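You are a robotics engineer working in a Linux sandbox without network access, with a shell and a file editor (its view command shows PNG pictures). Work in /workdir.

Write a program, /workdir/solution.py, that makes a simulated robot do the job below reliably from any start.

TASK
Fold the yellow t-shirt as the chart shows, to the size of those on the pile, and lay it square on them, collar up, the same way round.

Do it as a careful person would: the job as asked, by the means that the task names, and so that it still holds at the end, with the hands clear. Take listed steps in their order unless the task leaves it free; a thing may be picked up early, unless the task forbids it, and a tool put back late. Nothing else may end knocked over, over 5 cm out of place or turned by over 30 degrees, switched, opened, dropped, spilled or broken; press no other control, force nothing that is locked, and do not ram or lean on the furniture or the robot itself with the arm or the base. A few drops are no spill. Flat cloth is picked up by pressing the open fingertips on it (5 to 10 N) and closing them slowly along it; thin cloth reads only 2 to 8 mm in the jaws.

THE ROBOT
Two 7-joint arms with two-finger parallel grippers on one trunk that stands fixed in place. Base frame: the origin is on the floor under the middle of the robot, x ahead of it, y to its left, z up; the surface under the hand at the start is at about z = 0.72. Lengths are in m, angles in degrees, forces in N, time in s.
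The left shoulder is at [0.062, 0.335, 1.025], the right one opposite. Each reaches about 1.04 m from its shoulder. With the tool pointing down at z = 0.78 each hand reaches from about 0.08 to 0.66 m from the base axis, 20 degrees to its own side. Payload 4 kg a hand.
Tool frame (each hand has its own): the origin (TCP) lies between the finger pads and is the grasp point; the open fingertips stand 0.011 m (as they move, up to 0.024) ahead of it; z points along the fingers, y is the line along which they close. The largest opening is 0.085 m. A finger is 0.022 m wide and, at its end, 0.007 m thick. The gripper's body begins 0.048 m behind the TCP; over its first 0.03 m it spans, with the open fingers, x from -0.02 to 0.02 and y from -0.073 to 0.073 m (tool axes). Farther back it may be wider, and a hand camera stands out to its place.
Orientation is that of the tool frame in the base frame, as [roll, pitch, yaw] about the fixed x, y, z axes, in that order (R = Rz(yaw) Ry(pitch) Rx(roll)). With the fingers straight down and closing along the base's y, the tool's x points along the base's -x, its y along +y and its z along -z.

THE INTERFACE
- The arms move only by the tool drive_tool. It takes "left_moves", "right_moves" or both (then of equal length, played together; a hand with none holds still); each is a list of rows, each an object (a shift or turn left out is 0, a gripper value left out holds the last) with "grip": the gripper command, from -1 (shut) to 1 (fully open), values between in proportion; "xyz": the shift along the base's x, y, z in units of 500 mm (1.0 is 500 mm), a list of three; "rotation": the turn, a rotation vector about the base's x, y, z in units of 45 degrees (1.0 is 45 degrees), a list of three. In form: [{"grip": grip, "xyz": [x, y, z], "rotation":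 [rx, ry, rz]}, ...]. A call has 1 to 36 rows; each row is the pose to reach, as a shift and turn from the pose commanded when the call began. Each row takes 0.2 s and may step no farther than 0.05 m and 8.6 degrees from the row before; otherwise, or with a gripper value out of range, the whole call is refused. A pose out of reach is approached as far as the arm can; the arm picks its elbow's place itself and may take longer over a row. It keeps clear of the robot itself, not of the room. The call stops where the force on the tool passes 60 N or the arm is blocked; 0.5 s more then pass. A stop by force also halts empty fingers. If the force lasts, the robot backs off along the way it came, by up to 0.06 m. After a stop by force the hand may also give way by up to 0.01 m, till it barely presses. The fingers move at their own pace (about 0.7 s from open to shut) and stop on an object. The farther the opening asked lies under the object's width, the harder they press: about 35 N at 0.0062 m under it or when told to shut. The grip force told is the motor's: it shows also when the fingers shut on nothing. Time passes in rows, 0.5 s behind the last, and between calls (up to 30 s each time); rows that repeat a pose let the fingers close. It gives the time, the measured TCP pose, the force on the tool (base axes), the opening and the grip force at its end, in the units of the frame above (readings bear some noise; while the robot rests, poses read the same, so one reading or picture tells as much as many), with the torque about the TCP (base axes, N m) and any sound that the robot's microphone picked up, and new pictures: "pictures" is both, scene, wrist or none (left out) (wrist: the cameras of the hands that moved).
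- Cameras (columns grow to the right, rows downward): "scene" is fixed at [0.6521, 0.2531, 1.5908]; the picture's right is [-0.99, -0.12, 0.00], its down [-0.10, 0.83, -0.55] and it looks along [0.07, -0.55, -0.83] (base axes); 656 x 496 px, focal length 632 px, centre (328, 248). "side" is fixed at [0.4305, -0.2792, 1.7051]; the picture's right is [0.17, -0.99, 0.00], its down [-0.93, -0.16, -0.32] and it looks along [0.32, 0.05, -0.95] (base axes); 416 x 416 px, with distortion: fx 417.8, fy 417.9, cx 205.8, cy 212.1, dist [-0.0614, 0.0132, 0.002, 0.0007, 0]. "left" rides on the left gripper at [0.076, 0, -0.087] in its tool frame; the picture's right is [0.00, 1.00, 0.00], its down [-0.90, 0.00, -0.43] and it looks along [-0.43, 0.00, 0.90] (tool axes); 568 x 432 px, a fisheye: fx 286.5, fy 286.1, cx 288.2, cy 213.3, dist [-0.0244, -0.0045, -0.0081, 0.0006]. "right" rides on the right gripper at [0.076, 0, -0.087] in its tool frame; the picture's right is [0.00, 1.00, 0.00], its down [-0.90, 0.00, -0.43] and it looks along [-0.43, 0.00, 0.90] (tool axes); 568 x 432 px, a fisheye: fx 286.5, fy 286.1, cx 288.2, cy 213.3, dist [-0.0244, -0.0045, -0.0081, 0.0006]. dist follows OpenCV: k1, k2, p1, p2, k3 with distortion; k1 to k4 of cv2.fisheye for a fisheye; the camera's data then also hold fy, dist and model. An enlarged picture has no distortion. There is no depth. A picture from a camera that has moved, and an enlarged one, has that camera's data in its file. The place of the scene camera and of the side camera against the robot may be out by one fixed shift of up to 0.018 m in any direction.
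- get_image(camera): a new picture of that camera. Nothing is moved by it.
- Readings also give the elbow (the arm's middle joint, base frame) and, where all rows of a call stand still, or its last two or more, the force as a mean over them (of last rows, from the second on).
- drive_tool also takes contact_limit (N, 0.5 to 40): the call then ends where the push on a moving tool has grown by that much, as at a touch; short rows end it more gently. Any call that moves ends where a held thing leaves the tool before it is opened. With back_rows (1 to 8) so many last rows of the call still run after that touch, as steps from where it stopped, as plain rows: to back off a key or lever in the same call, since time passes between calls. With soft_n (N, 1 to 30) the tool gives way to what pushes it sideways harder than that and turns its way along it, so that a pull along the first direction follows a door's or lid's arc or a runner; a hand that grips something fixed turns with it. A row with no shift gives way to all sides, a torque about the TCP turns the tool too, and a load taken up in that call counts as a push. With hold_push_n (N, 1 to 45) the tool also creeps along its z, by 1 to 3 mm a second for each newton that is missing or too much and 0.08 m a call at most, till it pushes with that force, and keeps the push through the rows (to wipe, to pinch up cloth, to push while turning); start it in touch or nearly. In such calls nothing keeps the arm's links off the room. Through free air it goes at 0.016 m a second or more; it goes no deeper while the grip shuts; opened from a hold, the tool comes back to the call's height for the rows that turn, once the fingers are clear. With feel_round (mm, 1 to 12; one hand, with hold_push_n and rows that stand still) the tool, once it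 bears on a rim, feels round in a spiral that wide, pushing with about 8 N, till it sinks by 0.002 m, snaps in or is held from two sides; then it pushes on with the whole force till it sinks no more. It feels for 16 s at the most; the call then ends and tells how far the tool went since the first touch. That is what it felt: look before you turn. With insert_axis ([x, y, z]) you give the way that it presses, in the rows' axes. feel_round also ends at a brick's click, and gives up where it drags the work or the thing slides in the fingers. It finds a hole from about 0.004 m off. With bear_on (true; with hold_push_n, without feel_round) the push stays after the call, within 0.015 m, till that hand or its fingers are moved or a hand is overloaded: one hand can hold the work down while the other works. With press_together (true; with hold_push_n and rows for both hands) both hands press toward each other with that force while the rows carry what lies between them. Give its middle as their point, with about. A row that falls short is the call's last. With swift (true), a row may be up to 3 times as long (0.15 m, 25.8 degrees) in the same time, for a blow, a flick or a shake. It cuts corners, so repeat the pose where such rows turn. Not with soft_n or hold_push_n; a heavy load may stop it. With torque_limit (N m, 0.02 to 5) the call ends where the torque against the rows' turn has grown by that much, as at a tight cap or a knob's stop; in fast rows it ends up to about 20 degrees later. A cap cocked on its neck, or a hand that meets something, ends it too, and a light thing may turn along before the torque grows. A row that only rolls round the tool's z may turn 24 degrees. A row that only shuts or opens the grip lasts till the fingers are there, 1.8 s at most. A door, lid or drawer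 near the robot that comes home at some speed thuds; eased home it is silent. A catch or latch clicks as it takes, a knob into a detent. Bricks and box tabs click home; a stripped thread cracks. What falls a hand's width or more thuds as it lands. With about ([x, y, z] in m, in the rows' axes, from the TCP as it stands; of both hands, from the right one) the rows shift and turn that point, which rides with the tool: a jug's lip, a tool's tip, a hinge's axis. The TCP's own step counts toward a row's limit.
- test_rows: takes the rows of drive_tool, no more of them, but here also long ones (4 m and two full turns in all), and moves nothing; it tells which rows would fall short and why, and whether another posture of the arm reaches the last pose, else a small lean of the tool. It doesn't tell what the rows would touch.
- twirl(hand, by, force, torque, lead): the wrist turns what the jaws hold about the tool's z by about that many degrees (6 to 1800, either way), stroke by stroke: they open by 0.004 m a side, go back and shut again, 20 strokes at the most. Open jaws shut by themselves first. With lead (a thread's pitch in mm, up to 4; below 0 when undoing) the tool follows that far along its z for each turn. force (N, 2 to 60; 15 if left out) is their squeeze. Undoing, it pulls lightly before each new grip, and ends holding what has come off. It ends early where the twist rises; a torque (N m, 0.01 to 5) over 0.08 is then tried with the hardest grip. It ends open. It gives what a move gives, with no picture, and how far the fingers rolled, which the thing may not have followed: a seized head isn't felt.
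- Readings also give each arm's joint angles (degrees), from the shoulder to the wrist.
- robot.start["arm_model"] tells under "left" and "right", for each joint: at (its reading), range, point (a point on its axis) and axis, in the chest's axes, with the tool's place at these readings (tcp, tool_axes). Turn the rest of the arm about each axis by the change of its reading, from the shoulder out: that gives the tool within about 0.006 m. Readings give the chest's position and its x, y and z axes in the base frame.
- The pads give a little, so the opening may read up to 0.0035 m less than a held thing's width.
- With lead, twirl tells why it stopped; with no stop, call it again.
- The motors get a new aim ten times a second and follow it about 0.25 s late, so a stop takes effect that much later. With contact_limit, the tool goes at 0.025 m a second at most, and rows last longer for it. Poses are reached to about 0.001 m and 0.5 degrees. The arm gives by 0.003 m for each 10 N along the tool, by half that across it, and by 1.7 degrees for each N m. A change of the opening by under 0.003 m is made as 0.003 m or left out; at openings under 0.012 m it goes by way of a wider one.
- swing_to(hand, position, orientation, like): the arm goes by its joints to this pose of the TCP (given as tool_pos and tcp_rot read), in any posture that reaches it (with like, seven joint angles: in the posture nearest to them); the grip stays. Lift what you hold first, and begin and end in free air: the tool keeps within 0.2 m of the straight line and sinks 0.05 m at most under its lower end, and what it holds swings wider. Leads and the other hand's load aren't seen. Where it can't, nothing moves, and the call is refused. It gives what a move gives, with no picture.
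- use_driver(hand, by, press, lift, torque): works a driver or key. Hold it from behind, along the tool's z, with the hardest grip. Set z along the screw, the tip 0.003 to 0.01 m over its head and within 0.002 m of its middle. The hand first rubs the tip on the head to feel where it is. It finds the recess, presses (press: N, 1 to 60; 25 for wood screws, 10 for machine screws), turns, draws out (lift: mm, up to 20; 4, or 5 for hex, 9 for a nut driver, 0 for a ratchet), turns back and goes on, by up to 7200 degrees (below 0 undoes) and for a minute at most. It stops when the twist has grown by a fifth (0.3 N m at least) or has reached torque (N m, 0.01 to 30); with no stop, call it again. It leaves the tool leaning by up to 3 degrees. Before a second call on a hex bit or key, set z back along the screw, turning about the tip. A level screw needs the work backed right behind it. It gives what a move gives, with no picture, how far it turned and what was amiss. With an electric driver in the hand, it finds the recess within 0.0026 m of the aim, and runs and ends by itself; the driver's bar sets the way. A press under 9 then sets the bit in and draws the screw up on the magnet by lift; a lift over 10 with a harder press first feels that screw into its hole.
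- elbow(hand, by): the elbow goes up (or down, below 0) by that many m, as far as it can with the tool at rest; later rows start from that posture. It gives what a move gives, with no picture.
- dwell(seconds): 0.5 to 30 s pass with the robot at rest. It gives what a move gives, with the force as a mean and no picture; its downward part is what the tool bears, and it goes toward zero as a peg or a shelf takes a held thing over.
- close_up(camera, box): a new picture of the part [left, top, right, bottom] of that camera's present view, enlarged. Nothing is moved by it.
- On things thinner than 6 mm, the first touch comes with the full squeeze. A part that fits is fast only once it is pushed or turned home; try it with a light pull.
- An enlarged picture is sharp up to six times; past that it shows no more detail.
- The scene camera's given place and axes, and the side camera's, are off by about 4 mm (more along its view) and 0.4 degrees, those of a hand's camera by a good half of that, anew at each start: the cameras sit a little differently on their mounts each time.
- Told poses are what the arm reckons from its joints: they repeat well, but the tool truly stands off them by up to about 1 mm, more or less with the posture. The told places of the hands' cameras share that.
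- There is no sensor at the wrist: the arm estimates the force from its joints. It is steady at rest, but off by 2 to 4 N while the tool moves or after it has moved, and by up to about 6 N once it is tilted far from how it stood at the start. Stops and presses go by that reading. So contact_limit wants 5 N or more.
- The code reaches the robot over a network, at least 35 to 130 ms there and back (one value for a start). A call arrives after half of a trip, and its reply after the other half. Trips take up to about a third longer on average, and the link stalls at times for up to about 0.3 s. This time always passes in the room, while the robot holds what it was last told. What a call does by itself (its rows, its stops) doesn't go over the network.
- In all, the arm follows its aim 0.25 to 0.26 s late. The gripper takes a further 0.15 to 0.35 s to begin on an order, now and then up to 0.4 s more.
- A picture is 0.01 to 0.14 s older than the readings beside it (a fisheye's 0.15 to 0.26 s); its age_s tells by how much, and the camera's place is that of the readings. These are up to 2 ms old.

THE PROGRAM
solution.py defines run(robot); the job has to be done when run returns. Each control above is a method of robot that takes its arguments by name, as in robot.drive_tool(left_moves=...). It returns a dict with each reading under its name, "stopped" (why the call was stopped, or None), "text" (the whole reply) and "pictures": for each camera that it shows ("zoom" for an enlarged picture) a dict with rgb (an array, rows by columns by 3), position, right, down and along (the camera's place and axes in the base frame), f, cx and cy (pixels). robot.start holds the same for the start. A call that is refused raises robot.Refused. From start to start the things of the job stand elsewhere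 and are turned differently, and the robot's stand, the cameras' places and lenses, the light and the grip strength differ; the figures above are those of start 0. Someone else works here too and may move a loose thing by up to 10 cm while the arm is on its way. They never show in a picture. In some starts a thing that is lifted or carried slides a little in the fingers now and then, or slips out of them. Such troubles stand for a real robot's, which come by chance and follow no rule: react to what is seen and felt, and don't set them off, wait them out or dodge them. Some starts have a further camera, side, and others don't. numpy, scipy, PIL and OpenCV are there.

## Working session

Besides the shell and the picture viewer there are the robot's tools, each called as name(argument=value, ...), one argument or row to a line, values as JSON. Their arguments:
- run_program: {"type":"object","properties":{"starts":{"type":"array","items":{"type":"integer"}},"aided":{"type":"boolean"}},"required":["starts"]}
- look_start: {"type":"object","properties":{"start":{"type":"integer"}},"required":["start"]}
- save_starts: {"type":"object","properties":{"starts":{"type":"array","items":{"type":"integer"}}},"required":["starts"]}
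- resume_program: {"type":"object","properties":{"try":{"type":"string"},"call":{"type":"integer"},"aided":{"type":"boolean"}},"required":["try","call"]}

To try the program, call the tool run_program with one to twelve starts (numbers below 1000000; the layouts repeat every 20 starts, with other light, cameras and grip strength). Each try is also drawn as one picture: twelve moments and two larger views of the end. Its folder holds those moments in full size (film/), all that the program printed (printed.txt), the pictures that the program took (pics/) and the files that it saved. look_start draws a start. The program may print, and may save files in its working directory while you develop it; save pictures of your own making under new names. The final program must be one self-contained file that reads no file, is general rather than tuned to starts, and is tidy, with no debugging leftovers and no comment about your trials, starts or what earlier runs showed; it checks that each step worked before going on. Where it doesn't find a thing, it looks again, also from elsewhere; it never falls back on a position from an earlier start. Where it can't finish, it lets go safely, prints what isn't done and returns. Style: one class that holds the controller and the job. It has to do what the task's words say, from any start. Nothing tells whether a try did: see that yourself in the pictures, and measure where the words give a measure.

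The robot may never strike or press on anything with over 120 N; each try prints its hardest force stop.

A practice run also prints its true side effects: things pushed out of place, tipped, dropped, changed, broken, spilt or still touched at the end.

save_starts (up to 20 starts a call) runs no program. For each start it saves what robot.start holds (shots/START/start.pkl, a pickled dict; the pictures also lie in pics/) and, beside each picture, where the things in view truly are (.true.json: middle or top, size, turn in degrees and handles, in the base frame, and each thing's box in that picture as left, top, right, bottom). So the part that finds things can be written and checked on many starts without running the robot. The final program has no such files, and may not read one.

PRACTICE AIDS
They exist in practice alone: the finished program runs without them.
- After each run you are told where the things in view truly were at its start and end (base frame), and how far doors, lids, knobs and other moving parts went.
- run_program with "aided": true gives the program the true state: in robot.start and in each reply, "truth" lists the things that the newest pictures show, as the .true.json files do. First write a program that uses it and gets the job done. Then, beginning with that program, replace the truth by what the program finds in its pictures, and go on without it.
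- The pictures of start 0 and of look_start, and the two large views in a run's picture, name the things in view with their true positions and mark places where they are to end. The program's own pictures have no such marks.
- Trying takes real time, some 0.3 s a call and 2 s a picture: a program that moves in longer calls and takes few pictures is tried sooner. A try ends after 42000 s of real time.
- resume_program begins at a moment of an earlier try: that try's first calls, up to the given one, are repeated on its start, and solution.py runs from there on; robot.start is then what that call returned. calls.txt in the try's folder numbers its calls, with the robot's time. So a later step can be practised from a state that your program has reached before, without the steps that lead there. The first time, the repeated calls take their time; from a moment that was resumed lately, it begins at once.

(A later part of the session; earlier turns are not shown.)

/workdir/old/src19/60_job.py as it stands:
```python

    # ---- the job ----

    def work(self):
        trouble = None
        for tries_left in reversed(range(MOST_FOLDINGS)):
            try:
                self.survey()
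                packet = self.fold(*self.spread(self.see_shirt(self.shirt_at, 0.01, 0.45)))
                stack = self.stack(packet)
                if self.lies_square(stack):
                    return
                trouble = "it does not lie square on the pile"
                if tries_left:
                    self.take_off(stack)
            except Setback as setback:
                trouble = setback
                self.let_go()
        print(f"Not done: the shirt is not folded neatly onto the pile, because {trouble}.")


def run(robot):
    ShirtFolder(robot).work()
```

```bash
cd /workdir && cat src/40_spread.py
```

```text
    # ---- taking hold of cloth and letting go ----

    def holds(self, hand):
        return self.aim[hand].width == 0 and self.reply[hand + "_grip_width"] > 0.0012

    def check_holds(self, hands=HANDS):
        if not all(self.holds(hand) for hand in hands):
            raise Setback("the cloth has slipped out of the fingers")

    def straddle(self, hand, spot, outward, facing, tilt, thick=0.0, draw=0.004, width=0.04, turns=48, other=None):
        """The poses, open and shut, of a pinch with one finger on the cloth at this spot and the other outward of it."""
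        tilts = np.arange(-36, 67, 2)
        options = []
        for turned in range(-turns, turns + 1, 8):
            out = along(facing + turned + math.copysign(90, wrap(outward - facing)))
            slants = np.outer(tilts, along(facing + turned)) - out * math.degrees(math.asin(thick / width))
            costs = strain(hand, above(spot + out * width / 2, 0.008), slants, other) + np.abs(tilts - tilt) / 3 + abs(turned) / 2
            options += [(cost, facing + turned, slant, out) for cost, slant in zip(costs, slants) if np.isfinite(cost)]
        least, best = np.inf, None
        for cost, facing, slant, out in sorted(options, key=lambda option: option[0]):
            if cost >= least:
                break
            pose = resting(Pose(None, facing, slant, width), spot + out * width / 2, -PRESS)
            cost += 1000 * max(0.01 - self.clearance(pose), 0)
            if cost < least and self.clear_of_pile(pose):
                least, best = cost, (pose, resting(pose, spot + out * draw, -PRESS, width=0.0))
        if best is None:
            raise OutOfReach(f"the {hand} hand has no room to pinch the cloth")
        return best

    def straddles(self, wishes, **options):
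        """Pinches for the hands' wishes (spot, outward, facing, tilt); the nearer hand makes way for the farther one."""
        grips = {}
        for hand in far_first({hand: wish[0] for hand, wish in wishes.items()}):
            grips[hand] = self.straddle(hand, *wishes[hand], other=grips.get(OTHER[hand], [None])[0], **options)
        return grips

    def approach(self, poses):
        """Bring these hands to just above these poses, and the other one out of the way."""
        paths = {hand: [shifted(pose, UP * rise) for rise in (0.10, 0.055, 0.03)] for hand, pose in poses.items()}
        for hand in set(HANDS) - set(poses):
            paths[hand] = [self.parked(hand, poses[OTHER[hand]].tip[:2])]
        self.travel(paths)

    def check_pinch(self, hands, thickness=0.0):
        if not all(self.holds(hand) and self.reply[hand + "_grip_width"] > thickness for hand in hands):
            self.let_go()
            raise Miss("the fingers have missed the cloth")

    def pinch(self, grips, strokes=5, thickness=0.0):
        """Set the open fingertips on the cloth and close them along it."""
        self.approach({hand: grip[0] for hand, grip in grips.items()})
        rows = {}
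        for hand, (opened, shut) in grips.items():
            self.aim[hand] = self.measured(hand, opened.width)
            sway = np.append(along(opened.facing), 0) * 0.0015
            rows[hand] = [shifted(opened, UP * 0.01), shifted(opened, UP * 0.003), opened]
            rows[hand] += [shifted(blend(opened, shut, min(1, k / strokes)), sway * (k % 2)) for k in range(1, strokes + 3)]
        self.go(rows)
        self.check_pinch(grips, thickness)

    @staticmethod
    def letting_go(hand, pose, onward, rows, other=None):
        """The poses for a way of letting go, with the hand moving on in this direction."""
        way = rows[-2][0]
        most = max(66, np.linalg.norm(pose.slant) + 3)
        slant = reach(hand, pose.tip[:2] + onward * way, height_of(pose), pose.facing, pose.slant, most, other=other).slant
        return [resting(pose, pose.tip[:2] + onward * on, height_of(pose) + rise, width=width, step=0.045,
                        slant=pose.slant + (slant - pose.slant) * min(1, on / way)) for on, rise, width in rows]

    def let_go(self):
        """Lower whatever the hands hold up into the lane, and open them."""
        for hand in HANDS:
            self.aim[hand] = self.measured(hand, self.aim[hand].width)
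        shut = [hand for hand in HANDS if self.aim[hand].width == 0]
        if any(self.holds(hand) and height_of(self.aim[hand]) > 0.08 for hand in shut):
            for pair in (self.pair(0.3, 0.3, 0.11, 35), self.pair(0.06, 0.05, 0.11, 25)):
                self.move({hand: [pair[hand]] for hand in shut})
        self.move({hand: [shifted(self.aim[hand], UP * rise, width=0.04) for rise in (0.004, 0.008, 0.012, 0.016, 0.05)]
                   for hand in HANDS})

    def slide(self, frame, goal, thick):
        """Press the open fingertips on the cloth in the middle of this frame, and slide and turn it on the table to the goal."""
        hand = self.nearest_hand(frame, goal)
        turn = 1.04 * wrap(goal[2] - frame[2])
        facing = bearing(hand, frame) - turn / 4
        leans = [np.linalg.norm(reach(hand, spot[:2], 0.02, facing, np.zeros(2)).slant) for spot in (frame, goal)]
        start = Pose(above(frame, thick), facing, along(facing) * leans[0], WIDE)
        self.approach({hand: start})
        self.move({hand: [resting(start, frame, 0.004)]}, contact_limit=5)
        pressed = Pose(np.append(goal[:2], self.aim[hand].tip[2]), facing, along(bearing(hand, goal)) * leans[1], WIDE, 0.012)
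        self.move({hand: [pressed._replace(facing=facing + turn * share) for share in (0.2, 1)]}, hold_push_n=8)
        self.move({hand: [shifted(self.aim[hand], UP * 0.05, step=0.025)]})

    # ---- spreading the shirt ----

    def pair(self, s, height, half, tilt, toe_in=20, step=0.045):
        """Poses of both hands side by side in the lane."""
        heading = self.lane[2]
        return {hand: reach(hand, place(self.lane, s, side * half), height, heading - side * toe_in, tilt * along(heading - side * 20), 100, step)
                for hand, side in SIDE.items()}

    def corner_grips(self, corners, style, deeper):
        """Pinches for the corners (tip, heading) that the hands are to take."""
        across = corners["left"][0] - corners["right"][0]
        heading = self.lane[2] + np.clip(wrap(angle_of(across) - 90 - self.lane[2]), -20, 20)
        wishes = {}
        for hand, (tip, sticking_out) in corners.items():
            facing = heading - SIDE[hand] * style.toe_in
            flank = math.copysign(90, wrap(sticking_out - facing))
            askew = wrap(sticking_out - facing - flank)
            facing += askew - np.clip(askew, -55, 55)
            spot = tip - (style.inset + deeper) * along(sticking_out) - style.draw * along(facing + flank)
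            wishes[hand] = spot, facing + flank, facing, 25 if np.linalg.norm(across) < 0.2 else 10
        grips = self.straddles(wishes, draw=style.draw)
        if min(self.clearance(opened) for opened, _ in grips.values()) < 0.004:
            raise OutOfReach("a corner of the shirt lies too near to something else")
        return grips

    def farthest(self, half, limit):
        """How far along the lane, up to this limit, both hands can hold the shirt up."""
        def reachable(s):
            self.pair(s, HANG_HEIGHT - 0.08, half, 45)
            self.pair(s, HANG_HEIGHT, half, 45)
            return s

        return first_possible(reachable, np.arange(limit, 0.1, -0.01))

    def hold_up(self, style):
        """Lift the shirt clear of the table and draw it taut between the hands; gives half their distance."""
        self.heaped = False
        left, right = (self.aim[hand].tip[:2] for hand in HANDS)
        picked = local(self.lane, (left + right) / 2)[0]
        half = np.clip(np.linalg.norm(left - right) / 2 - 0.008, 0.07, style.widest - 0.005)
        s, tilt = (self.farthest(0.15, SHIRT_LENGTH) - style.swing, 60) if style.swing else (0.25, 45)
        self.go_pairs({hand: shifted(self.aim[hand], UP * 0.06, step=0.03) for hand in HANDS},
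                      self.pair((picked + s) / 2, 0.25, half, 30, (style.toe_in + 20) / 2), self.pair(s, HANG_HEIGHT, half, tilt, style.toe_in),
                      self.pair(s, HANG_HEIGHT + 0.002, half, tilt, style.toe_in))
        self.check_holds()
        slack = self.move({hand: [pose] for hand, pose in self.pair(s, HANG_HEIGHT, style.widest, tilt, style.toe_in).items()}, contact_limit=5)
        self.check_holds()
        return np.linalg.norm(self.aim["left"].tip - self.aim["right"].tip) / 2 - (0 if slack else 0.008)

    def lay_down(self, half, style):
        """Draw the hanging shirt along the lane onto the table, and let go of it."""
        onward, drop = (1, 0.05) if style.away else (-1, 0.015)

        def pair(s, height, tilt, step=0.045):
            return self.pair(s, height, half, tilt, style.toe_in, step)

        def descent(far):
            start, end = (style.near, far)[::onward]
            if style.swing:
                out = pair(start, HANG_HEIGHT, 60, 0.0495)
                way = [{hand: shifted(pose, -style.swing * np.append(along(self.lane[2]), 0), step=0.01) for hand, pose in out.items()},
                       out, pair(start, HANG_HEIGHT - 0.08, 60)]
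            else:
                way = [pair(start + onward * on, HANG_HEIGHT - down, 25 if style.away else 45) for on, down in ((0, 0), (0.015, 0.05))]
            way += [pair((start + end) / 2, 0.21 if style.swing else 0.23, 35), pair(end - 0.04 * onward, drop + 0.03, 30), pair(end, drop, 30, 0.02)]
            return {hand: [pair[hand] for pair in way] + self.letting_go(hand, way[-1][hand], -along(self.lane[2] - SIDE[hand] * style.splay), STROKE)
                    for hand in HANDS}

        limit = 0.40 if style.away else self.farthest(0.15, SHIRT_LENGTH) if style.swing else SHIRT_LENGTH + 0.05
        paths = first_possible(descent, np.arange(limit, 0.2, -0.01))
        self.go({hand: [self.over_pile(pose) for pose in path] for hand, path in paths.items()})

    def handiest_spot(self, shirt, misses):
        """A spot on the cloth near one of its ends, where a hand comes at it most easily."""
        inner = cells_of(shirt.view, morph(shirt.mask, cv2.MORPH_ERODE, (0.015 + 0.004 * misses) / shirt.view.res))
        inner = inner[(local(self.edge, inner)[:, 0] > 0.03) & (self.from_pile(inner) > 0.05) & (sample(*self.room, inner) > 0.04)]
        if not len(inner):
            return shirt.points.mean(0)
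        stretch = np.maximum(np.minimum(*(distance(hand, inner) for hand in HANDS)) - 0.85, 0)
        return inner[np.argmax(np.linalg.norm(inner - shirt.points.mean(0), axis=1) - 3 * stretch)]

    def lay_across(self, spot, height):
        """Pinch the shirt with one hand at this spot, which lies no higher than this; hang it up, and lay it across the lane."""
        hand = self.nearest_hand(spot)

        def pose(xy, height, step=0.045):
            return reach(hand, xy, height, bearing(hand, xy), 10 * along(bearing(hand, xy)), 90, step)

        def way(half):
            far, middle, near = (place(self.lane, 0.16, SIDE[hand] * t) for t in (-half, 0, half))
            poses = [pose(spot, 0.3), pose((2 * spot + far) / 3, 0.56), pose(far, 0.54), pose(far, 0.46), pose(middle, 0.24), pose(near, 0.04)]
            return poses + self.letting_go(hand, poses[-1], unit(near - far), DROP)

        path = first_possible(way, (0.16, 0.12, 0.08, 0.04))
        start = pose(spot, height)._replace(width=0.05)
        self.approach({hand: start})
        self.move({hand: [resting(start, spot, 0.0)]}, contact_limit=6)
        self.go({hand: [self.aim[hand]._replace(width=width) for width in (0.04, 0.03, 0.02, 0.01, 0, 0, 0)]})
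        self.check_pinch([hand])
        self.heaped = False
        self.go({hand: [self.over_pile(pose) for pose in path], OTHER[hand]: [self.parked(OTHER[hand], self.lane[:2])]})

    def side_by_side(self, a, b):
        """The ways to share two corners between the hands."""
        apart = local(self.lane, a[0])[1] - local(self.lane, b[0])[1]
        ways = [dict(zip(HANDS, order)) for order in ((a, b), (b, a))[::1 if apart > 0 else -1]]
        return ways if abs(apart) < 0.1 else ways[:1]

    def known_holds(self, shirt, points, last):
        """Where the shirt's outline can be made out: the holds that lead to its hanging by the hem, front toward the robot."""
        frame, fit = match_shirt(shirt)
        hem = {side: corner_toward(points, frame[2] + side * 135) for side in (1, -1)}
        top = {side: corner_toward(points, frame[2] + side * 60) for side in (1, -1)}
        has_hem = {side: np.linalg.norm(hem[side][0] - place(frame, 0, side * SHIRT_HALF)) < 0.04 for side in hem}
        has_top = {side: (local(frame, top[side][0]) * (1, side) > (0.2, 0.1)).all() for side in top}
        if fit < (0.45 if all(has_hem.values()) else 0.52):
            return
        print_may_hide = local(frame, shirt.points)[:, 0].max() < 0.4
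        face_up = shirt.ink is not None or (print_may_hide and abs(wrap(frame[2] - self.lane[2])) > 90)
        turn = abs(wrap(frame[2] + 180 * face_up - self.lane[2]))
        by_hem, by_top = ({hand: ends[-side if face_up else side] for hand, side in SIDE.items()} for ends in (hem, top))
        if turn < 110:
            holds = [(BY_HEM, by_hem)] * (all(has_hem.values()) and not face_up) + [(BY_TOP, by_top)] * all(has_top.values())
            yield from holds[::-1 if last is BY_HEM else 1]
        for side in (1, -1):
            if has_hem[side] and has_top[side]:
                yield from ((BY_CORNERS, corners) for corners in self.side_by_side(hem[side], top[side]))

    def holds_for(self, shirt, last, lay):
        """The ways (style, corner for each hand) to take the shirt next, the most promising first."""
        on_table = local(self.edge, shirt.points)[:, 0] > -0.03
        points = shirt.points[on_table & (np.minimum(*(distance(hand, shirt.points) for hand in HANDS)) < 0.97)]
        if len(points) < 500:
            return
        heading = self.lane[2]
        if last is BY_HEAP:
            ahead = points @ along(heading)
            yield BY_TOP, {"left": corner_toward(points[ahead < ahead.min() + 0.2], heading + 85), "right": corner_toward(points, heading - 130)}
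        if last is BY_TOP:
            near = {hand: corner_toward(points, heading + side * 145) for hand, side in SIDE.items()}
            if abs(np.linalg.norm(near["left"][0] - near["right"][0]) - 2 * SHIRT_HALF) < 0.05:
                yield BY_HEM, near
        yield from self.known_holds(shirt, shirt.points[on_table], last)
        if last is not None:
            lowest = corner_toward(points, heading)
            opposite = corner_at(points, points[np.argmax(np.linalg.norm(points - lowest[0], axis=1))])
            beside = corner_toward(points, heading + math.copysign(60, local((*lowest[0], heading), opposite[0])[1]))
            for partner in [beside] * bool(lay % 4 and np.linalg.norm(beside[0] - lowest[0]) > 0.2) + [opposite]:
                yield from ((BY_CORNERS, corners) for corners in self.side_by_side(lowest, partner))
        ends = [corner_at(points, tip) for tip in widest_pair(points)]
        yield from ((BY_HEAP if self.heaped and shirt.area < HEAP_AREA else BY_CORNERS, corners) for corners in self.side_by_side(*ends))

    def choose_hold(self, shirt, last, lay, misses):
        """The best hold that the hands can take; after misses a deeper one, and then the next best."""
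        possible = []
        for style, corners in self.holds_for(shirt, last, lay):
            try:
                depths = 0.01 * (misses % 2) + 0.012 * np.arange(7 if style is BY_TOP else 3)
                possible.append((style, first_possible(lambda deeper: self.corner_grips(corners, style, deeper), depths)))
            except OutOfReach:
                continue
            if len(possible) > misses // 2:
                break
        return possible[misses // 2 % len(possible)] if possible else (None, None)

    def lies_ready(self, shirt, leeway):
        """The shirt's frame if it lies flat and face down in the lane, else None."""
        frame, error = fit_shirt(shirt, self.lane[2])
        outline = local(frame, shirt.points)
        whole = all(outermost(outline, 0.07, side) > 0.135 and (side * outline[:, 1]).max() > 0.175 - 5 * leeway for side in (1, -1))
        in_lane = abs(wrap(frame[2] - self.lane[2])) < 18 and np.linalg.norm(frame[:2] - self.lane[:2]) < 0.08
        hem = np.median([end_of(outline, t, -1) for t in np.linspace(-0.11, 0.11, 7)])
        return frame if shirt.ink is None and error < 0.0078 + leeway and whole and in_lane and hem < 0.021 + 4 * leeway else None

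    def spread(self, shirt):
        """Hang the shirt by two corners and lay it out, by better ones each time, till it lies flat and face down."""
        last, misses = None, 0
        for lay in range(MOST_LAYS):
            frame = self.lies_ready(shirt, min(0.0003 * max(0, lay - 3), 0.003))
            if frame is not None:
                return frame, shirt
            style, grips = self.choose_hold(shirt, last, lay, misses)
            try:
                if grips:
                    self.pinch(grips, 4 if style.draw > 0.01 else 5)
                    self.lay_down(self.hold_up(style), style)
                elif lay == 0 and self.heaped and shirt.area < HEAP_AREA:
                    self.slide((*shirt.points.mean(0), 0), (*place(self.lane, 0.14, 0.015), 0), 0.05)
                else:
                    self.lay_across(self.handiest_spot(shirt, misses), 0.05)
                last, misses = style, 0
            except Miss:
                misses += 1
            except Setback:
                self.let_go()
                last, misses = None, 0
            shirt = self.see_shirt(shirt.points.mean(0) if misses and last is None else None)
        raise Setback("the shirt would not lie flat")
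```

```bash
cd /workdir && cat src/50_fold.py src/60_job.py
```

```text
    # ---- folding ----

    def arch(self, starts, goals, lies):
        """The hands' ways in an arch to these goals and heights, and their ways for letting go there."""
        ways = {hand: goals[hand] - starts[hand].tip[:2] for hand in goals}
        count = 2 * max(4, *(math.ceil(np.linalg.norm(way) / 0.052) for way in ways.values()))
        last = reach_together({hand: (goals[hand], lies[hand], start.facing, start.slant) for hand, start in starts.items()})
        pairs = [reach_together({hand: (start.tip[:2] + ways[hand] * (1 - math.cos(math.pi * f)) / 2,
                                        max(height_of(start), 0) * (1 - f) + lies[hand] * f + 0.4 * np.linalg.norm(ways[hand]) * math.sin(math.pi * f),
                                        start.facing, start.slant + (last[hand].slant - start.slant) * f)
                                 for hand, start in starts.items()}, 80) for f in np.linspace(0, 1, count + 1)[1:]]
        releases = {}
        for hand in far_first(goals):
            releases[hand] = self.letting_go(hand, pairs[-1][hand], unit(ways[hand]), DROP, releases.get(OTHER[hand], [None])[-1])
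        return {hand: [self.over_pile(pair[hand]) for pair in pairs] for hand in goals}, releases

    def carry_over(self, paths, releases):
        self.go(paths)
        self.check_holds(paths)
        self.go(releases)

    @staticmethod
    def loose_ends(outline, side):
        """The hem's corner and the sleeve's end, as (s, |t|), where they lie outside this side's crease."""
        outside = outline[side * outline[:, 1] > CREASE + 0.024]
        ends = []
        if (outside[:, 0] < 0.12).any():
            s = outside[:, 0].min() + 0.018
            ends.append((s, outermost(outline, s + 0.01, side)))
        sleeve = outside[outside[:, 0] > 0.23]
        if len(sleeve):
            cuff = sleeve[side * sleeve[:, 1] > (side * sleeve[:, 1]).max() - 0.02, 0]
            s = max(cuff.max() - 0.016, cuff.mean())
            ends.append((s, outermost(outline, s, side)))
        return ends

    def plan_side(self, frame, side, lie, ends, bite):
        """The pinches and ways, with the least slant of the hands, that lay these loose ends over onto the back."""
        plans = []
        for hands in (HANDS, HANDS[::-1]):
            wishes, goals, lies = {}, {}, {}
            for hand, (s, t) in zip(hands, ends):
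                at_hem = s < 0.2
                wishes[hand] = place(frame, s, side * (t - bite)), frame[2] + side * 90, frame[2], 20 if at_hem else 10
                crease = SIDE_CREASES[side][0] if at_hem else SIDE_CREASES[side][1] - np.clip(0.6 * (SHORT_SLEEVE - t), 0, 0.01)
                goals[hand] = place(frame, s, side * (2 * crease - t + min(bite, t - crease - 0.01)))
                lies[hand] = 0.008 if at_hem else lie
            try:
                grips = self.straddles(wishes, turns=32)
                ways = self.arch({hand: grip[1] for hand, grip in grips.items()}, goals, lies)
            except OutOfReach:
                continue
            if len(ends) == 1 or np.linalg.norm(grips[hands[0]][0].slant) < 57:
                plans.append((sum(np.linalg.norm(way[i].slant) ** 2 for way in ways[0].values() for i in (0, -1)), grips, ways))
        if not plans:
            raise OutOfReach("the hands do not reach a side of the shirt")
        return min(plans, key=lambda plan: plan[0])[1:]

    def fold_side(self, frame, shirt, side, lie):
        """Take one side by its sleeve and its hem, and lay it over onto the back."""
        misses = 0
        for _ in range(6):
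            ends = self.loose_ends(local(frame, shirt.points), side)
            if not ends:
                return shirt
            shares = [ends[-1:]] if misses else [ends, ends[-1:]]
            choices = [(share, bite + 0.005 * misses) for share in shares for bite in (0.022, 0.03)]
            grips, ways = first_possible(lambda choice: self.plan_side(frame, side, lie, *choice), choices)
            try:
                self.pinch(grips)
                self.carry_over(*ways)
            except Miss:
                misses += 1
            except Setback:
                self.let_go()
            shirt = self.see_shirt(thick=0.007)
        raise Setback("a side would not stay folded")

    def fold_sides(self, frame, shirt):
        """Fold both sides in; gives the strip's box."""
        shirt = self.fold_side(frame, shirt, -1, 0.012)
        shirt = self.fold_side(fit_shirt(shirt, frame[2], (1,))[0], shirt, 1, 0.016)
        strip = fit_box(shirt.points, frame[2])
        self.check_strip(strip, shirt)
        return strip

    @staticmethod
    def check_strip(strip, shirt):
        if abs(strip.width - 0.186) > 0.022 or strip.length < 0.34 or shirt.ink is not None:
            raise Setback("the sides are not folded to the pile's width")

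    def end_grips(self, frame, outline, s, far, thick, insets=(0.019, 0.028)):
        """Pinches at this station across the folded shirt's near end, with the hands leaning apart and the far one's camera on top."""
        width = min(WIDE, s - min(end_of(outline, t, -1) for t in np.linspace(-0.08, 0.08, 9)) + 0.018)

        def grips(inset):
            spots = {hand: place(frame, s, side * (outermost(outline, s + 0.01, side) - inset)) for hand, side in SIDE.items()}
            return self.straddles({hand: (spots[hand], frame[2] + 180, frame[2] - SIDE[far] * 90, 26 if hand == far else -14) for hand in HANDS},
                                  thick=thick, width=width, turns=24)

        return first_possible(grips, insets)

    def collar_end(self, frame, top, farthest):
        """Where the middle of the strip's collar end lies, seen from a hand that holds the hem up over it."""
        expected = place(frame, top)
        hand = far_first({hand: self.aim[hand].tip for hand in HANDS})[0]
        outline = local(frame, self.shirt_in(self.picture(hand), expected, 0.008).points)
        ahead = outline[np.abs(outline[:, 1]) < 0.06, 0].max(initial=-1)
        chest = outline[np.abs(outline[:, 0] - ahead + 0.08) < 0.04, 1]
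        if abs(ahead - top) > 0.04 or abs(np.ptp(chest) - 2 * CREASE) > 0.035:
            return expected
        return place(frame, min(ahead, farthest), np.mean(np.percentile(chest, [3, 97])))

    def fold_hem(self, strip, bite, pull=0.17):
        """Draw the strip a little toward the robot by its hem, and lay the hem up to the collar."""
        frame, outline = strip.frame, strip.points
        top = outline[np.abs(outline[:, 1]) < 0.06, 0].max() - pull
        s = max(end_of(outline, t, -1) for t in (-0.065, 0.065)) + bite
        far = far_first({hand: place(frame, s, side * CREASE) for hand, side in SIDE.items()})[0]
        grips = self.end_grips(frame, outline, s, far, 0.004)

        def drawn(share):
            back = share * pull * along(frame[2])
            poses = reach_together({hand: (shut.tip[:2] - back, 0.02, shut.facing, shut.slant) for hand, (_, shut) in grips.items()}, step=0.025)
            return {hand: self.over_pile(pose) for hand, pose in poses.items()}

        def ways(collar):
            left, right = (starts[hand].tip[:2] for hand in HANDS)
            length = collar - (left + right) / 2
            goals = {hand: place((*collar, angle_of(length)), np.linalg.norm(length) - 2 * HEM_CREASE, side * np.linalg.norm(left - right) / 2)
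                     for hand, side in SIDE.items()}
            return self.arch(starts, goals, dict.fromkeys(HANDS, 0.03))

        starts = drawn(1)
        rise = {hand: [drawn(0.3)[hand], drawn(0.6)[hand], starts[hand], *path[:len(path) // 2]] for hand, path in ways(place(frame, top))[0].items()}
        self.pinch(grips, 6)
        self.go(rise)
        seen = self.collar_end(frame, top, SHIRT_LENGTH - 0.005 - strip.length / 2 - pull)
        paths, releases = first_possible(ways, [seen, (seen + place(frame, top)) / 2, place(frame, top)])
        self.carry_over({hand: path[len(path) // 2:] for hand, path in paths.items()}, releases)

    @staticmethod
    def check_packet(packet):
        sticking_out = overhang(packet) - (0, 0, 0.018, 0)
        if abs(packet.length - 0.224) > 0.022 or abs(packet.width - 0.187) > 0.022 or sticking_out.max() > 0.015:
            raise Setback("the shirt is not folded square and to the pile's size")

    def fold(self, frame, shirt):
        """Fold the shirt that lies spread in this frame; gives the packet's box."""
        strip = self.fold_sides(frame, shirt)
        for bite in (0.03, 0.036, 0.042):
            try:
                self.fold_hem(strip, bite)
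            except Miss:
                strip = fit_box(self.see_shirt(thick=0.007).points, strip.frame[2])
                continue
            packet = fit_box(self.see_shirt(thick=0.012).points, strip.frame[2])
            self.check_packet(packet)
            return packet
        raise Setback("the hem could not be picked up")

    # ---- turning it over onto the pile ----

    def turning_place(self):
        """The frame for the packet, collar toward the robot, at which both hands best reach its near corners."""
        middles = place(self.lane, *(grid.ravel() for grid in np.meshgrid(np.arange(0.08, 0.25, 0.01), np.arange(-0.12, 0.13, 0.01))))
        cramped = np.maximum(0.18 - self.from_pile(middles), 0) + np.maximum(0.165 - local(self.edge, middles)[:, 0], 0)
        best = (np.inf,)
        for heading in range(-30, 31, 5):
            corners = [middles + place((0, 0, heading), -0.14, side * 0.09) for side in (1, -1)]
            wrists = [distance(hand, middles + place((0, 0, heading), -0.07, side * 0.24)) for hand, side in SIDE.items()]
            grippers = [self.from_pile(middles + place((0, 0, heading), -0.09, side * 0.16)) for side in (1, -1)]
            tight = np.maximum(0.06 - np.min(grippers, 0), 0) + np.maximum(0.02 - np.min([local(self.edge, c)[:, 0] for c in corners], 0), 0)
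            cost = np.max(wrists, 0) + 0.03 * (heading / 30) ** 2 + 10 * (cramped + tight)
            if cost.min() < best[0]:
                best = (cost.min(), np.append(middles[np.argmin(cost)], heading + 180))
        return best[1]

    def turn_round(self, packet):
        """Bring the packet's collar round toward the robot."""
        goal = self.turning_place()
        for _ in range(3):
            self.slide(packet.frame, goal, 0.028)
            packet = self.see_packet(goal)
            if abs(wrap(packet.frame[2] - goal[2])) < 16 and np.linalg.norm(packet.frame[:2] - goal[:2]) < 0.03:
                break
        return packet

    def see_packet(self, frame):
        packet = fit_box(self.see_shirt(frame[:2], 0.012, 0.45).points, frame[2])
        self.check_packet(packet)
        return packet

    def plan_transfer(self, packet, deeper):
        """The pinches at the packet's open end, and the ways that hang it up, draw it face up onto the pile, and let go."""
        ahead = np.append(packet.frame[:2], wrap(packet.frame[2] + 180))
        outline = -packet.points
        fold = np.mean([end_of(outline, t, 1) for t in (-0.055, 0.055)])
        far = max(HANDS, key=lambda hand: max(distance(hand, place(frame, s, SIDE[hand] * 0.07)) for frame, s in ((ahead, -0.05), (self.pile, 0.05))))
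        grips = self.end_grips(ahead, outline, fold - np.clip(packet.length - 0.068, 0.135, 0.155) + deeper, far, 0.008, (CLAMP_INSET, 0.026, 0.019))
        held = {hand: local(ahead, grips[hand][1].tip[:2]) for hand in HANDS}
        hang = {hand: fold - held[hand][0] for hand in HANDS}
        middle = np.mean([side * outermost(outline, s, side) for side in (1, -1) for s in (-0.06, 0, 0.06)])
        target = self.pile - (0, 0, VEER)
        start, end = -PILE_SIZE[0] / 2 - 0.024, -PILE_SIZE[0] / 2 - 0.009

        def pose(hand, frame, s, height, tilt, other, step):
            inward = np.clip(-SIDE[hand] * local((0, 0, ahead[2]), grips[hand][1].slant)[1], 14, 26)
            return reach(hand, place(frame, s, held[hand][1] + SIDE[hand] * TAUTEN - middle * (frame is not ahead)), height, grips[hand][1].facing + frame[2] - ahead[2],
                         place((0, 0, frame[2]), tilt, -SIDE[hand] * inward), 100, step, other)

        def both(frame, s, height, tilt=0, step=0.03):
            poses = {}
            for hand in far_first({hand: place(frame, s(hand), held[hand][1]) for hand in HANDS}):
                poses[hand] = pose(hand, frame, s(hand), height(hand), tilt, poses.get(OTHER[hand]), step)
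            return poses

        def top(hand):
            return PILE_HEIGHT + hang[hand] + 0.035

        lift = [both(ahead, lambda hand: held[hand][0] + on * hang[hand], lambda hand: up * top(hand), step=step)
                for on, up, step in ((0.08, 0.2, 0.02), (0.45, 0.62, 0.03), (0.75, 1, 0.03))]
        lift += [both(frame, lambda hand: s, top) for frame, s in (((ahead + target) / 2, -0.04), (target, start))]
        descent = [both(target, lambda hand: start, lambda hand: PILE_HEIGHT + hang[hand] + 0.005)]
        for f in np.linspace(0, 1, 11)[1:]:
            poses = dict(descent[-1])
            for hand in far_first({hand: poses[hand].tip for hand in HANDS}):
                s = start + (end + hang[hand] - start) * (f + 0.17 * math.sin(math.pi * f))
                try:
                    next_pose = pose(hand, target, s, PILE_HEIGHT + 0.016 + (hang[hand] - 0.011) * (1 - f), -10 * f, poses[OTHER[hand]], 0.03)
                except OutOfReach:
                    continue
                if self.clear_of_pile(next_pose, 0.011) and gripper_points(next_pose)[:, 2].min() > TABLE_Z + 0.015:
                    poses[hand] = next_pose
            descent.append(poses)
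        releases = {hand: first_possible(lambda share: self.letting_go(hand, descent[-1][hand], share * along(target[2] + SIDE[hand] * 6), LONG_STROKE), (1, 0.7, 0.4, 0))
                    for hand in HANDS}
        return grips, lift, descent, releases

    def turn_over(self, packet):
        """Take the packet, which lies face down with its collar toward the robot, onto the pile."""
        for deeper in (0, 0.008, 0.016):
            grips, lift, descent, releases = self.plan_transfer(packet, deeper)
            try:
                self.pinch(grips, 7, 0.0044)
            except Miss:
                packet = self.see_packet(packet.frame)
                continue
            self.go_pairs(*lift)
            self.carry_over({hand: [pair[hand] for pair in descent] for hand in HANDS}, releases)
            return
        raise Setback("the folded shirt could not be picked up")

    def see_stack(self):
        """The pile with the shirt on it, seen from several sides."""
        hand = self.nearest_hand(self.pile)
        heading = bearing(hand, self.pile)
        pictures = [self.look_from(hand, place((*self.pile[:2], heading), s, t), 0.40, heading, pitch)
                    for s, t, pitch in ((-0.06, 0.09, 0), (-0.18, 0, 8), (-0.06, -0.09, 0))]
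        return stack_in([*pictures, self.see_pile()], self.pile)

    def plan_smoothing(self, stack):
        """The pose of a hand that holds the shirt down near its fold, and the other's stroke, a finger on each side of the neck."""
        hand = self.nearest_hand(self.pile)
        t = np.mean(np.percentile(stack.points[:, 1], [3, 97])) if stack.neck is None else stack.neck[1]
        held = max(end_of(stack.points, side * WIDE / 2, -1) for side in (1, -1)) + 0.042

        def fingertips(hand, s, t, height, headings, other=None):
            headings, tilts = (grid.ravel() for grid in np.meshgrid(headings, np.arange(6, 67, 3)))
            slants = np.array([tilt * along(self.pile[2] + heading) for heading, tilt in zip(headings, tilts)])
            costs = strain(hand, above(place(self.pile, s, t), PILE_HEIGHT + height), slants, other) + (tilts + np.abs(headings)) / 3
            for i in np.argsort(costs)[:np.isfinite(costs).sum()]:
                pose = resting(Pose(None, self.pile[2] + headings[i], slants[i], WIDE, 0.025), place(self.pile, s, t), PILE_HEIGHT + height)
                if not other or gap_between(pose, other) > 0.03:
                    return pose
            raise OutOfReach("the hands do not reach the shirt on the pile")

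        stroke = [fingertips(hand, s, t, height, [0]) for s, height in ((held + 0.082, 0.025), (0.075, 0.022), (0.125, 0.017))]
        return hand, fingertips(OTHER[hand], held, 0, 0.0, np.arange(-60, 61, 5), stroke[0]), stroke

    def smooth(self, stack):
        """Hold the shirt down on the pile with one hand, and draw the other's open fingertips out over its collar."""
        hand, hold, stroke = self.plan_smoothing(stack)
        holder = OTHER[hand]
        self.approach({hand: stroke[0], holder: shifted(hold, UP * 0.005)})
        self.go({holder: [shifted(hold, UP * 0.018)], hand: [shifted(stroke[0], UP * 0.01)]})
        self.move({holder: [shifted(hold, UP * -0.004)]}, contact_limit=6)
        self.go({holder: [shifted(self.aim[holder], UP * -0.01)], hand: stroke[:1]})
        if not self.move({hand: stroke[1:]}, contact_limit=6):
            self.move({hand: [shifted(self.aim[hand], np.append(-0.012 * along(self.pile[2]), 0.02))]})
        self.go({arm: [shifted(self.aim[arm], UP * 0.045, step=0.045)] for arm in HANDS})

    def wants_smoothing(self, stack):
        """Whether the shirt is in its place, but bulges or has its collar end curled back."""
        if not is_face_up(stack) or (stack.neck is not None and abs(stack.neck[1]) > 0.028):
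            return False
        behind, right, ahead, left = edges_of(stack)
        placed = np.abs([*behind, right[0], left[0]]).max() < 0.028
        return placed and (stack.neck is None or ahead.min() < -0.016 or np.percentile(stack.heights, 99.9) > 0.011)

    def lies_square(self, stack, leeway):
        """Whether the shirt lies flat, with its collar in the middle, and with the size and the edges of the pile."""
        if not is_face_up(stack) or stack.neck is None:
            return False
        edges = edges_of(stack)
        outer = edges.max(1)
        beyond = overhang(Box(self.pile, *PILE_SIZE, local(self.pile, stack.whole.points)))
        errors = [*outer, *(outer[:2] + outer[2:]), *(edges.min(1) * (0.7, 0.7, 0.55, 0.7)), *beyond, *(stack.neck - (0.1, 0)) * (0.5, 0.9)]
        return np.abs(errors).max() < 0.019 + leeway and np.percentile(stack.heights, 99.9) < 0.019 + leeway

    def clear_pile(self, stack):
        """Take the shirt off the pile again, by a shoulder, if it lies there."""
        hand = self.nearest_hand(self.pile)
        for inset in (0.024, 0.034, 0.044, 0.024):
            stack = stack or self.see_stack()
            view = stack.whole.view
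            if len(stack.points) < 1500:
                return
            inner = cells_of(view, morph(hull_mask(view, place(self.pile, *stack.points.T)), cv2.MORPH_ERODE, inset / view.res))
            spot = inner[np.argmax(local(self.pile, inner) @ (1, SIDE[hand]))] if len(inner) else place(self.pile, *stack.points.mean(0))
            try:
                self.lay_across(spot, PILE_HEIGHT + 0.03 + np.percentile(stack.heights, 95))
            except Miss:
                pass
            stack = None
        raise Setback("the shirt could not be taken off the pile")

    def stack(self, packet, leeway):
        """Turn the packet over onto the pile, and smooth it there if need be; gives what is seen of it then."""
        packet = self.turn_round(packet)
        self.find_pile_again()
        self.turn_over(packet)
        stack = self.see_stack()
        for smoothed in range(2):
            if not self.wants_smoothing(stack) or (smoothed and self.lies_square(stack, leeway)):
                break
            self.smooth(stack)
            stack = self.see_stack()
        return stack

    # ---- the job ----

    def work(self):
        trouble = stack = None
        for attempt in range(MOST_FOLDINGS):
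            leeway = 0.0015 * attempt
            try:
                if self.pile is not None:
                    self.clear_pile(stack)
                self.survey()
                packet = self.fold(*self.spread(self.see_shirt(self.shirt_at, 0.01, 0.45)))
                stack = self.stack(packet, leeway)
                if self.lies_square(stack, leeway):
                    return
                trouble = "it does not lie flat and square there"
                if self.reply["clock"] > PATIENCE:
                    break
            except (Setback, self.robot.Refused) as setback:
                trouble, stack = setback, None
                self.let_go()
        print(f"Not done: the shirt is not folded neatly onto the pile, because {trouble}.")


def run(robot):
    ShirtFolder(robot).work()
```

```bash
cd /workdir && cat /tmp/col.py; echo ------; cat dev/ready.py; echo -----; cat dev/devlog.py; echo ----; cat dev/e16.py; cat dev/mk.sh; echo; cat /tmp/nk.py
```

```text
import sys; sys.path.insert(0,'/workdir/dev')
from ready import *
out=[]
for it in items('016'):
    if it['ready'] is None: continue
    d,p,s=sight(it); fr,e=fit_shirt(s,d.lane[2])
    if e>0.0105 or s.ink is not None or abs(local(fr,it['T'][4])[0]-.43)>.03: continue
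    out.append(dict(it=it,fr=fr,e=e,sight=(tuple(s.view),*tuple(s)[1:]),neck=local(fr,it['T'][4]),T=local(fr,it['T'])))
pickle.dump(out,open('/tmp/col.pkl','wb')); print(len(out)); T=[]
for o in out[-56:]:
    p=load(o['it']['file']); res=0.0011; fr=o['fr']
    S,Tt=np.meshgrid(np.arange(0.47,0.36,-res),np.arange(0.115,-0.115,-res),indexing='ij'); im=laid_out(p['rgb'][:,:,::-1].copy(),p,place(fr,S,Tt),0.004); im=np.clip(im*(200/np.percentile(im[...,2],80)),0,255).astype('u1')
    px=lambda P:np.round((np.array([.115,.47])-np.asarray(P)[:,::-1])/res).astype(np.int32)
    cv2.circle(im,tuple(map(int,px([o['neck']])[0])),2,(0,0,255),-1); im[:12,im.shape[1]//2]=255
    cv2.putText(im,o['it']['name']+' %.0f'%(1000*o['neck'][1]),(2,10),0,.38,(0,0,0),1); T.append(im)
while len(T)%7: T.append(T[0]*0)
cv2.imwrite('/tmp/a.png',np.vstack([np.hstack(T[i:i+7]) for i in range(0,len(T),7)]))
------
import sys; sys.path.insert(0,'/workdir/dev')
from lib import *
nums=lambda s:[np.array(list(map(float,x.split(',')))) for x in re.findall(r'\((-?[\d.]+(?:,-?[\d.]+)+)\)',s)]
def items(first='016'):
    """every see_shirt picture with truth"""
    out=[]
    for D in sorted(glob.glob('/workdir/runs/0[12][0-9]_start*')):
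        if D.split('/')[-1]<first: continue
        P=sorted(glob.glob(D+'/pics/*.png')); Z=[i for i,f in enumerate(P) if 'zoom' in f]; k=-1; it=None
        for l in open(D+'/log.txt'):
            if l.startswith('PILE '): pile,edge,lane=nums(l)[:3]
            if l.startswith('TRUTH'):
                k+=1; N=nums(l)
                if len(N)<5 or k>=len(Z): it=None; continue
                it=dict(name=D.split('/')[-1].replace('_start','_'),k=k,tag=l.split()[1],file=P[Z[k]-1],zoom=P[Z[k]],pile=pile,edge=edge,lane=lane,T=place(lane,*np.array(N).T),ready=None); out.append(it)
            if l.startswith('FIT') and it: it['ready']=l.split()[1]=='True'
    return out
def sight(it,thick=0.004):
    d=bare(); d.pile,d.edge,d.lane=it['pile'],it['edge'],it['lane']; p=load(it['file']); return d,p,d.shirt_in(p,place(d.lane,0.21),thick)
if __name__=='__main__':
    T=[]
    for it in items():
        if it['ready'] and any(re.fullmatch(a,it['name']) for a in sys.argv[1:]):
            d,p,s=sight(it); fr,e=fit_shirt(s,d.lane[2]); res=0.0014
            S,Tt=np.meshgrid(np.arange(0.48,-0.03,-res),np.arange(0.26,-0.26,-res),indexing='ij'); im=laid_out(p['rgb'][:,:,::-1].copy(),p,place(fr,S,Tt),0.004)
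            px=lambda P:np.round((np.array([.26,.48])-np.asarray(P)[:,::-1])/res).astype(np.int32)
            cv2.polylines(im,[px(np.vstack([BODY,BODY[::-1]*(1,-1)]))],True,(255,255,255),1)
            for q in px(local(fr,it['T'])): cv2.circle(im,tuple(map(int,q)),3,(0,0,255),-1)
            cv2.putText(im,it['name'],(2,12),0,.45,(0,0,0),1); T.append(im)
    while len(T)%4: T.append(T[0]*0)
    cv2.imwrite('/tmp/a.png',np.vstack([np.hstack(T[i:i+4]) for i in range(0,len(T),4)]))
-----


# ---------------- dev ----------------
import builtins,time,os,re,pickle,inspect,traceback
LOG=open('log.txt','w'); T0=time.time(); CAP=[80*60]; NOTES=[]
class TimeUp(Exception): pass
def log(*a): builtins.print(*a,file=LOG,flush=True)
def start_no(): return int(re.search(r'start(\d+)',os.getcwd()).group(1))
def r3(a): return '('+','.join(('%.3f'%x).replace('0.','.',1) if abs(x)<1 else '%.3f'%x for x in np.ravel(a))+')'
def r0(a): return '('+','.join('%.0f'%x for x in np.ravel(a))+')'
def wrapm(name):
    def deco(f):
        old=getattr(ShirtFolder,name); static=isinstance(inspect.getattr_static(ShirtFolder,name),staticmethod)
        setattr(ShirtFolder,name,staticmethod(lambda *a,**k:f(old,*a,**k)) if static else (lambda *a,**k:f(old,*a,**k))); return f
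    return deco
def hem_of(o): return np.median([end_of(o,t,-1) for t in np.linspace(-0.11,0.11,7)])
def caller(skip=()):
    f=inspect.currentframe().f_back
    while f.f_code.co_name in('<lambda>','<genexpr>','<dictcomp>','move','go','drive','go_pairs','_','carry_over','arrives','travel','<listcomp>',*skip): f=f.f_back
    return f.f_code.co_name
def dump(d): pickle.dump((d.lane,d.pile,NOTES),open('notes.pkl','wb'))
@wrapm('drive')
def _(old,self,rows,**o):
    if time.time()-T0>CAP[0]: raise TimeUp()
    t0=time.time(); ok=old(self,rows,**o); r=self.reply; who=caller()
    if who not in('look_from','approach','survey') or not ok: self.did=who if who in('lay_across','let_go') else getattr(self,'did','')
    log(' %s %dr %.0fs t=%.0f'%(who,len(next(iter(rows.values()))),time.time()-t0,r['clock']),*['%s%s F%s w%.1f J%s'%(h[0].upper(),r3(self.measured(h,rows[h][-1].width).tip),r0(r[h+'_ft_force']),r[h+'_grip_width']*1000,r0(r[h+'_joint angles'])) for h in rows])
    if not ok and not(o and 'changed by as much' in (r['stopped'] or '')): log('  !!',[r3(p[-1].tip) for p in rows.values()],r['stopped'],'|',' '.join(l for l in r['text'].split('\n') if not l.startswith(('left_','right_','chest','clock','truth')))[:300])
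    return ok
@wrapm('swing')
def _(old,self,hand,pose):
    t0=time.time(); ok=old(self,hand,pose); r=self.reply
    log(' swing %.0fs t=%.0f'%(time.time()-t0,r['clock']),hand,ok,r0(r[hand+'_joint angles']),'' if ok else r['text'][-300:]); return ok
def picture(self,hand):
    o=self.robot.get_image(camera=hand); self.truth=o.get('truth',[]); self.cam=hand; return {**o['pictures'][hand],'fingers_shut':self.aim[hand].width<0.01}
ShirtFolder.picture=picture
def note(d,tag,box=(149,0,429,280),frame=None):
    T=[t for t in getattr(d,'truth',[]) if 'lies_open' in t]; F=d.lane if frame is None else frame
    if T:
        T=T[0]; log('TRUTH',tag,'open',T['lies_open'],'top',T['top_z'],'own',[r3(local(d.lane,p[:2])) for p in T['own_corners']],'neck',r3(local(d.lane,T['neck'][:2])) if 'neck' in T else None)
        if frame is not None: log('STACK',tag,'centre',r3(local(d.pile,T['centre'][:2])),'corners',[r3(local(d.pile,p[:2])) for p in T['corners']],'neck',r3(local(d.pile,T['neck'][:2])),{k:v for k,v in T.items() if k not in('name','centre','corners','own_corners','neck','box')},[(r3(local(d.pile,t['centre'][:2])),round(wrap(t['yaw']+90-d.pile[2]))) for t in d.truth if t['name'].startswith('folded')])
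    else: log('TRUTH',tag,'open 0 top 0 own',['(0,0)']*4,'neck (0,0)')
    ZOOMS[0]+=1; d.robot.close_up(camera=d.cam,box=list(box)); NOTES.append(dict(tag=tag,spots=[],frame=F if frame is None else np.append(place(frame,-0.2),frame[2]))); dump(d)
@wrapm('survey')
def _(old,d):
    old(d); log('PILE',r3(d.pile),'EDGE',r3(d.edge),'LANE',r3(d.lane),'SHIRT',r3(d.shirt_at)); d.did='heap'
@wrapm('see_shirt')
def _(old,d,*a,**k):
    s=old(d,*a,**k); who=caller(); note(d,d.did if who in('spread','work') else {'fold_side':'side','fold':'hem','see_packet':'yaw'}.get(who,who)); return s
@wrapm('collar_end')
def _(old,d,frame,top,f):
    c=old(d,frame,top,f); log('COLLAR',r3(local(frame,c)-(top,0))); return c
@wrapm('choose_hold')
def _(old,d,shirt,last,lay,misses):
    st,g=old(d,shirt,last,lay,misses); d.did='slide' if st is None else 'H' if st is BY_HEAP else 'F' if st is BY_HEM else 'T' if st is BY_TOP else 'N'; log('HOLD',d.did,'lay',lay,'misses',misses,'match %.2f area %.3f'%(match_shirt(shirt)[1],shirt.area)); return st,g
@wrapm('hold_up')
def _(old,d,st):
    a=np.linalg.norm(d.aim['left'].tip-d.aim['right'].tip)/2; h=old(d,st); log('HALF %.3f -> %.3f'%(a,h)); return h
@wrapm('lies_ready')
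def _(old,d,shirt,lee):
    f=old(d,shirt,lee); fr,e=fit_shirt(shirt,d.lane[2])
    if e<0.015: log('FIT',f is not None,r3(local(d.lane,fr[:2])),'%.0f'%(fr[2]-d.lane[2]),'err %.4f hem %.3f'%(e,hem_of(local(fr,shirt.points))))
    return f
@wrapm('pinch')
def _(old,self,grips,*a,**k):
    if NOTES: NOTES[-1]['spots']+=[g[1].tip[:2] for g in grips.values()]; dump(self)
    log('GRIPS',*['%s f%.0f s%s'%(h[0],g[0].facing,r0(g[0].slant)) for h,g in grips.items()]); return old(self,grips,*a,**k)
@wrapm('loose_ends')
def _(old,P,side):
    e=old(P,side); log('EDGES',side,[r0([1000*outermost(P,s,k) for s in np.arange(0.02,0.43,0.04)]) for k in(1,-1)],r3(e),'hem %.3f'%hem_of(P)); return e
@wrapm('check_strip')
def _(old,b,shirt):
    log('STRIP',r3(b.frame),r3(b[1:3]),'over',r0(1000*overhang(b)))
    try: old(b,shirt)
    except Setback:
        if STRICT[0] or b.width>0.23: raise
@wrapm('check_packet')
def _(old,p):
    log('PACKET',r3(p.frame),r3(p[1:3]),'over',r0(1000*overhang(p)))
    try: old(p)
    except Setback:
        if STRICT[0] or p.length>0.26 or p.width>0.23: raise
@wrapm('plan_transfer')
def _(old,d,p,bite):
    o=old(d,p,bite); log('TRANSFER',*['%s %s h%.3f f%.0f s%s'%(h[0],r3(local(d.pile,q.tip[:2])),height_of(q)-PILE_HEIGHT,q.facing-d.pile[2],r0(local((0,0,d.pile[2]),q.slant))) for h,q in o[2][-1].items()]); return o
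STRICT=[True]
ZOOMS=[0]
@wrapm('look_from')
def _(old,d,hand,*a):
    p=old(d,hand,*a)
    if getattr(d,'detail',0):
        c,r,_=project(p,np.array([above(x,0.06) for x in rectangle(d.pile,0.30,0.26)])); m=np.array([c.max()+c.min(),r.max()+r.min()])/2; h=max(np.ptp(c),np.ptp(r))/2
        ZOOMS[0]+=1; log('DETAIL',ZOOMS[0]); d.robot.close_up(camera=hand,box=[int(x) for x in np.clip([*(m-h),*(m+h)],0,[567,431,567,431])])
    return p
@wrapm('see_stack')
def _(old,d):
    d.detail=caller()=='stack'; o=old(d); h=o.heights; det=d.detail; d.detail=0
    log('OVER',r0(1000*overhang(Box(d.pile,*PILE_SIZE,local(d.pile,o.whole.points)))),o.whole.ink is not None,len(h),*(('H',r0(1000*np.percentile(h,[99,99.9,100])),'edges',r0(1000*edges_of(o)),'neck',None if o.neck is None else r0(1000*o.neck),'smooth',d.wants_smoothing(o),'square',[bool(d.lies_square(o,l)) for l in(0,.003,.006)]) if len(h) else ()),'%.0f min'%((time.time()-T0)/60)); note(d,'end' if det else 'cleared',(174,40,404,270),d.pile); return o
@wrapm('find_pile_again')
def _(old,d):
    old(d); log('PILE2',r3(d.pile))
_init=Setback.__init__
def _i(self,*a):
    _init(self,*a)
    if not isinstance(self,OutOfReach): log('SETBACK',*a)
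Setback.__init__=_i
@wrapm('let_go')
def _(old,d):
    import sys; e=sys.exc_info()[1]
    if isinstance(e,OutOfReach): log('SETBACK reach',e,[f.name for f in traceback.extract_tb(e.__traceback__) if f.name[0] not in '<_'])
    old(d)
_run=run
def run(robot):
    try: setup(robot); _run(robot); log('END %.0f min'%((time.time()-T0)/60))
    except TimeUp: log('TIMEUP')
    except Exception: log(traceback.format_exc()); print('EXC')
----

def setup(robot):
    CAP[0]=150*60
#!/bin/bash
cd /workdir; cat src/[0-8]*.py dev/devlog.py "$@" > solution.py

import sys; sys.path.insert(0,'/workdir/dev')
from lib import *
nums=lambda s:[np.array(list(map(float,x.split(',')))) for x in re.findall(r'\((-?[\d.]+(?:,-?[\d.]+)+)\)',s)]
ROWS=[]
for D in sorted(glob.glob('/workdir/runs/0[12][0-9]_start*')):
    if D.split('/')[-1]<'019': continue
    r={}; T=None; lane=None
    for l in open(D+'/log.txt'):
        if l.startswith('PILE '): lane=nums(l)[2]; edge=nums(l)[1]
        if l.startswith('TRUTH'): N=nums(l); T=place(lane,*np.array(N).T)
        if l.startswith('FIT True'):
            fr=np.append(place(lane,*nums(l)[0]),lane[2]+float(l.split()[3])); r=dict(name=D.split('/')[-1].replace('_start','_'),lane=lane,edge=edge,frame=fr,fit=local(fr,T),err=float(l.split()[5]),sides=[])
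        if l.startswith('EDGES') and r: r['sides'].append((int(l.split()[1]),nums(l),local(r['frame'],T)))
        if l.startswith('STRIP') and r: r['strip']=local(nums(l)[0],T); r['sbox']=nums(l)
        if l.startswith('PACKET') and r: r.setdefault('packet',[]).append((local(nums(l)[0],T),nums(l)))
        if l.startswith('TRANSFER') and r: r['transfer']=nums(l)
        if l.startswith('STACK end') and r and 'stack' not in r: r['stack']=nums(l); ROWS.append(r)
if __name__=='__main__':
  for r in ROWS:
    S=r['stack']; mid=np.mean([c[1] for c in S[1:5]]); f=lambda *a:' '.join('%4.0f'%(1000*x) for x in a)
    print(r['name'].ljust(8),'err %.1f'%(1000*r['err']),'| fit neck',f(r['fit'][4][1]),'hem',f(*r['fit'][:2,1]),'slv',f(*r['fit'][2:4,1]),'| strip',f(r['strip'][4][1],r['sbox'][1][1]),'| packet',f(*[p[0][4][1] for p in r['packet'][:2]]),'| stack',f(-(S[5][1]-mid),-S[5][1]))
```

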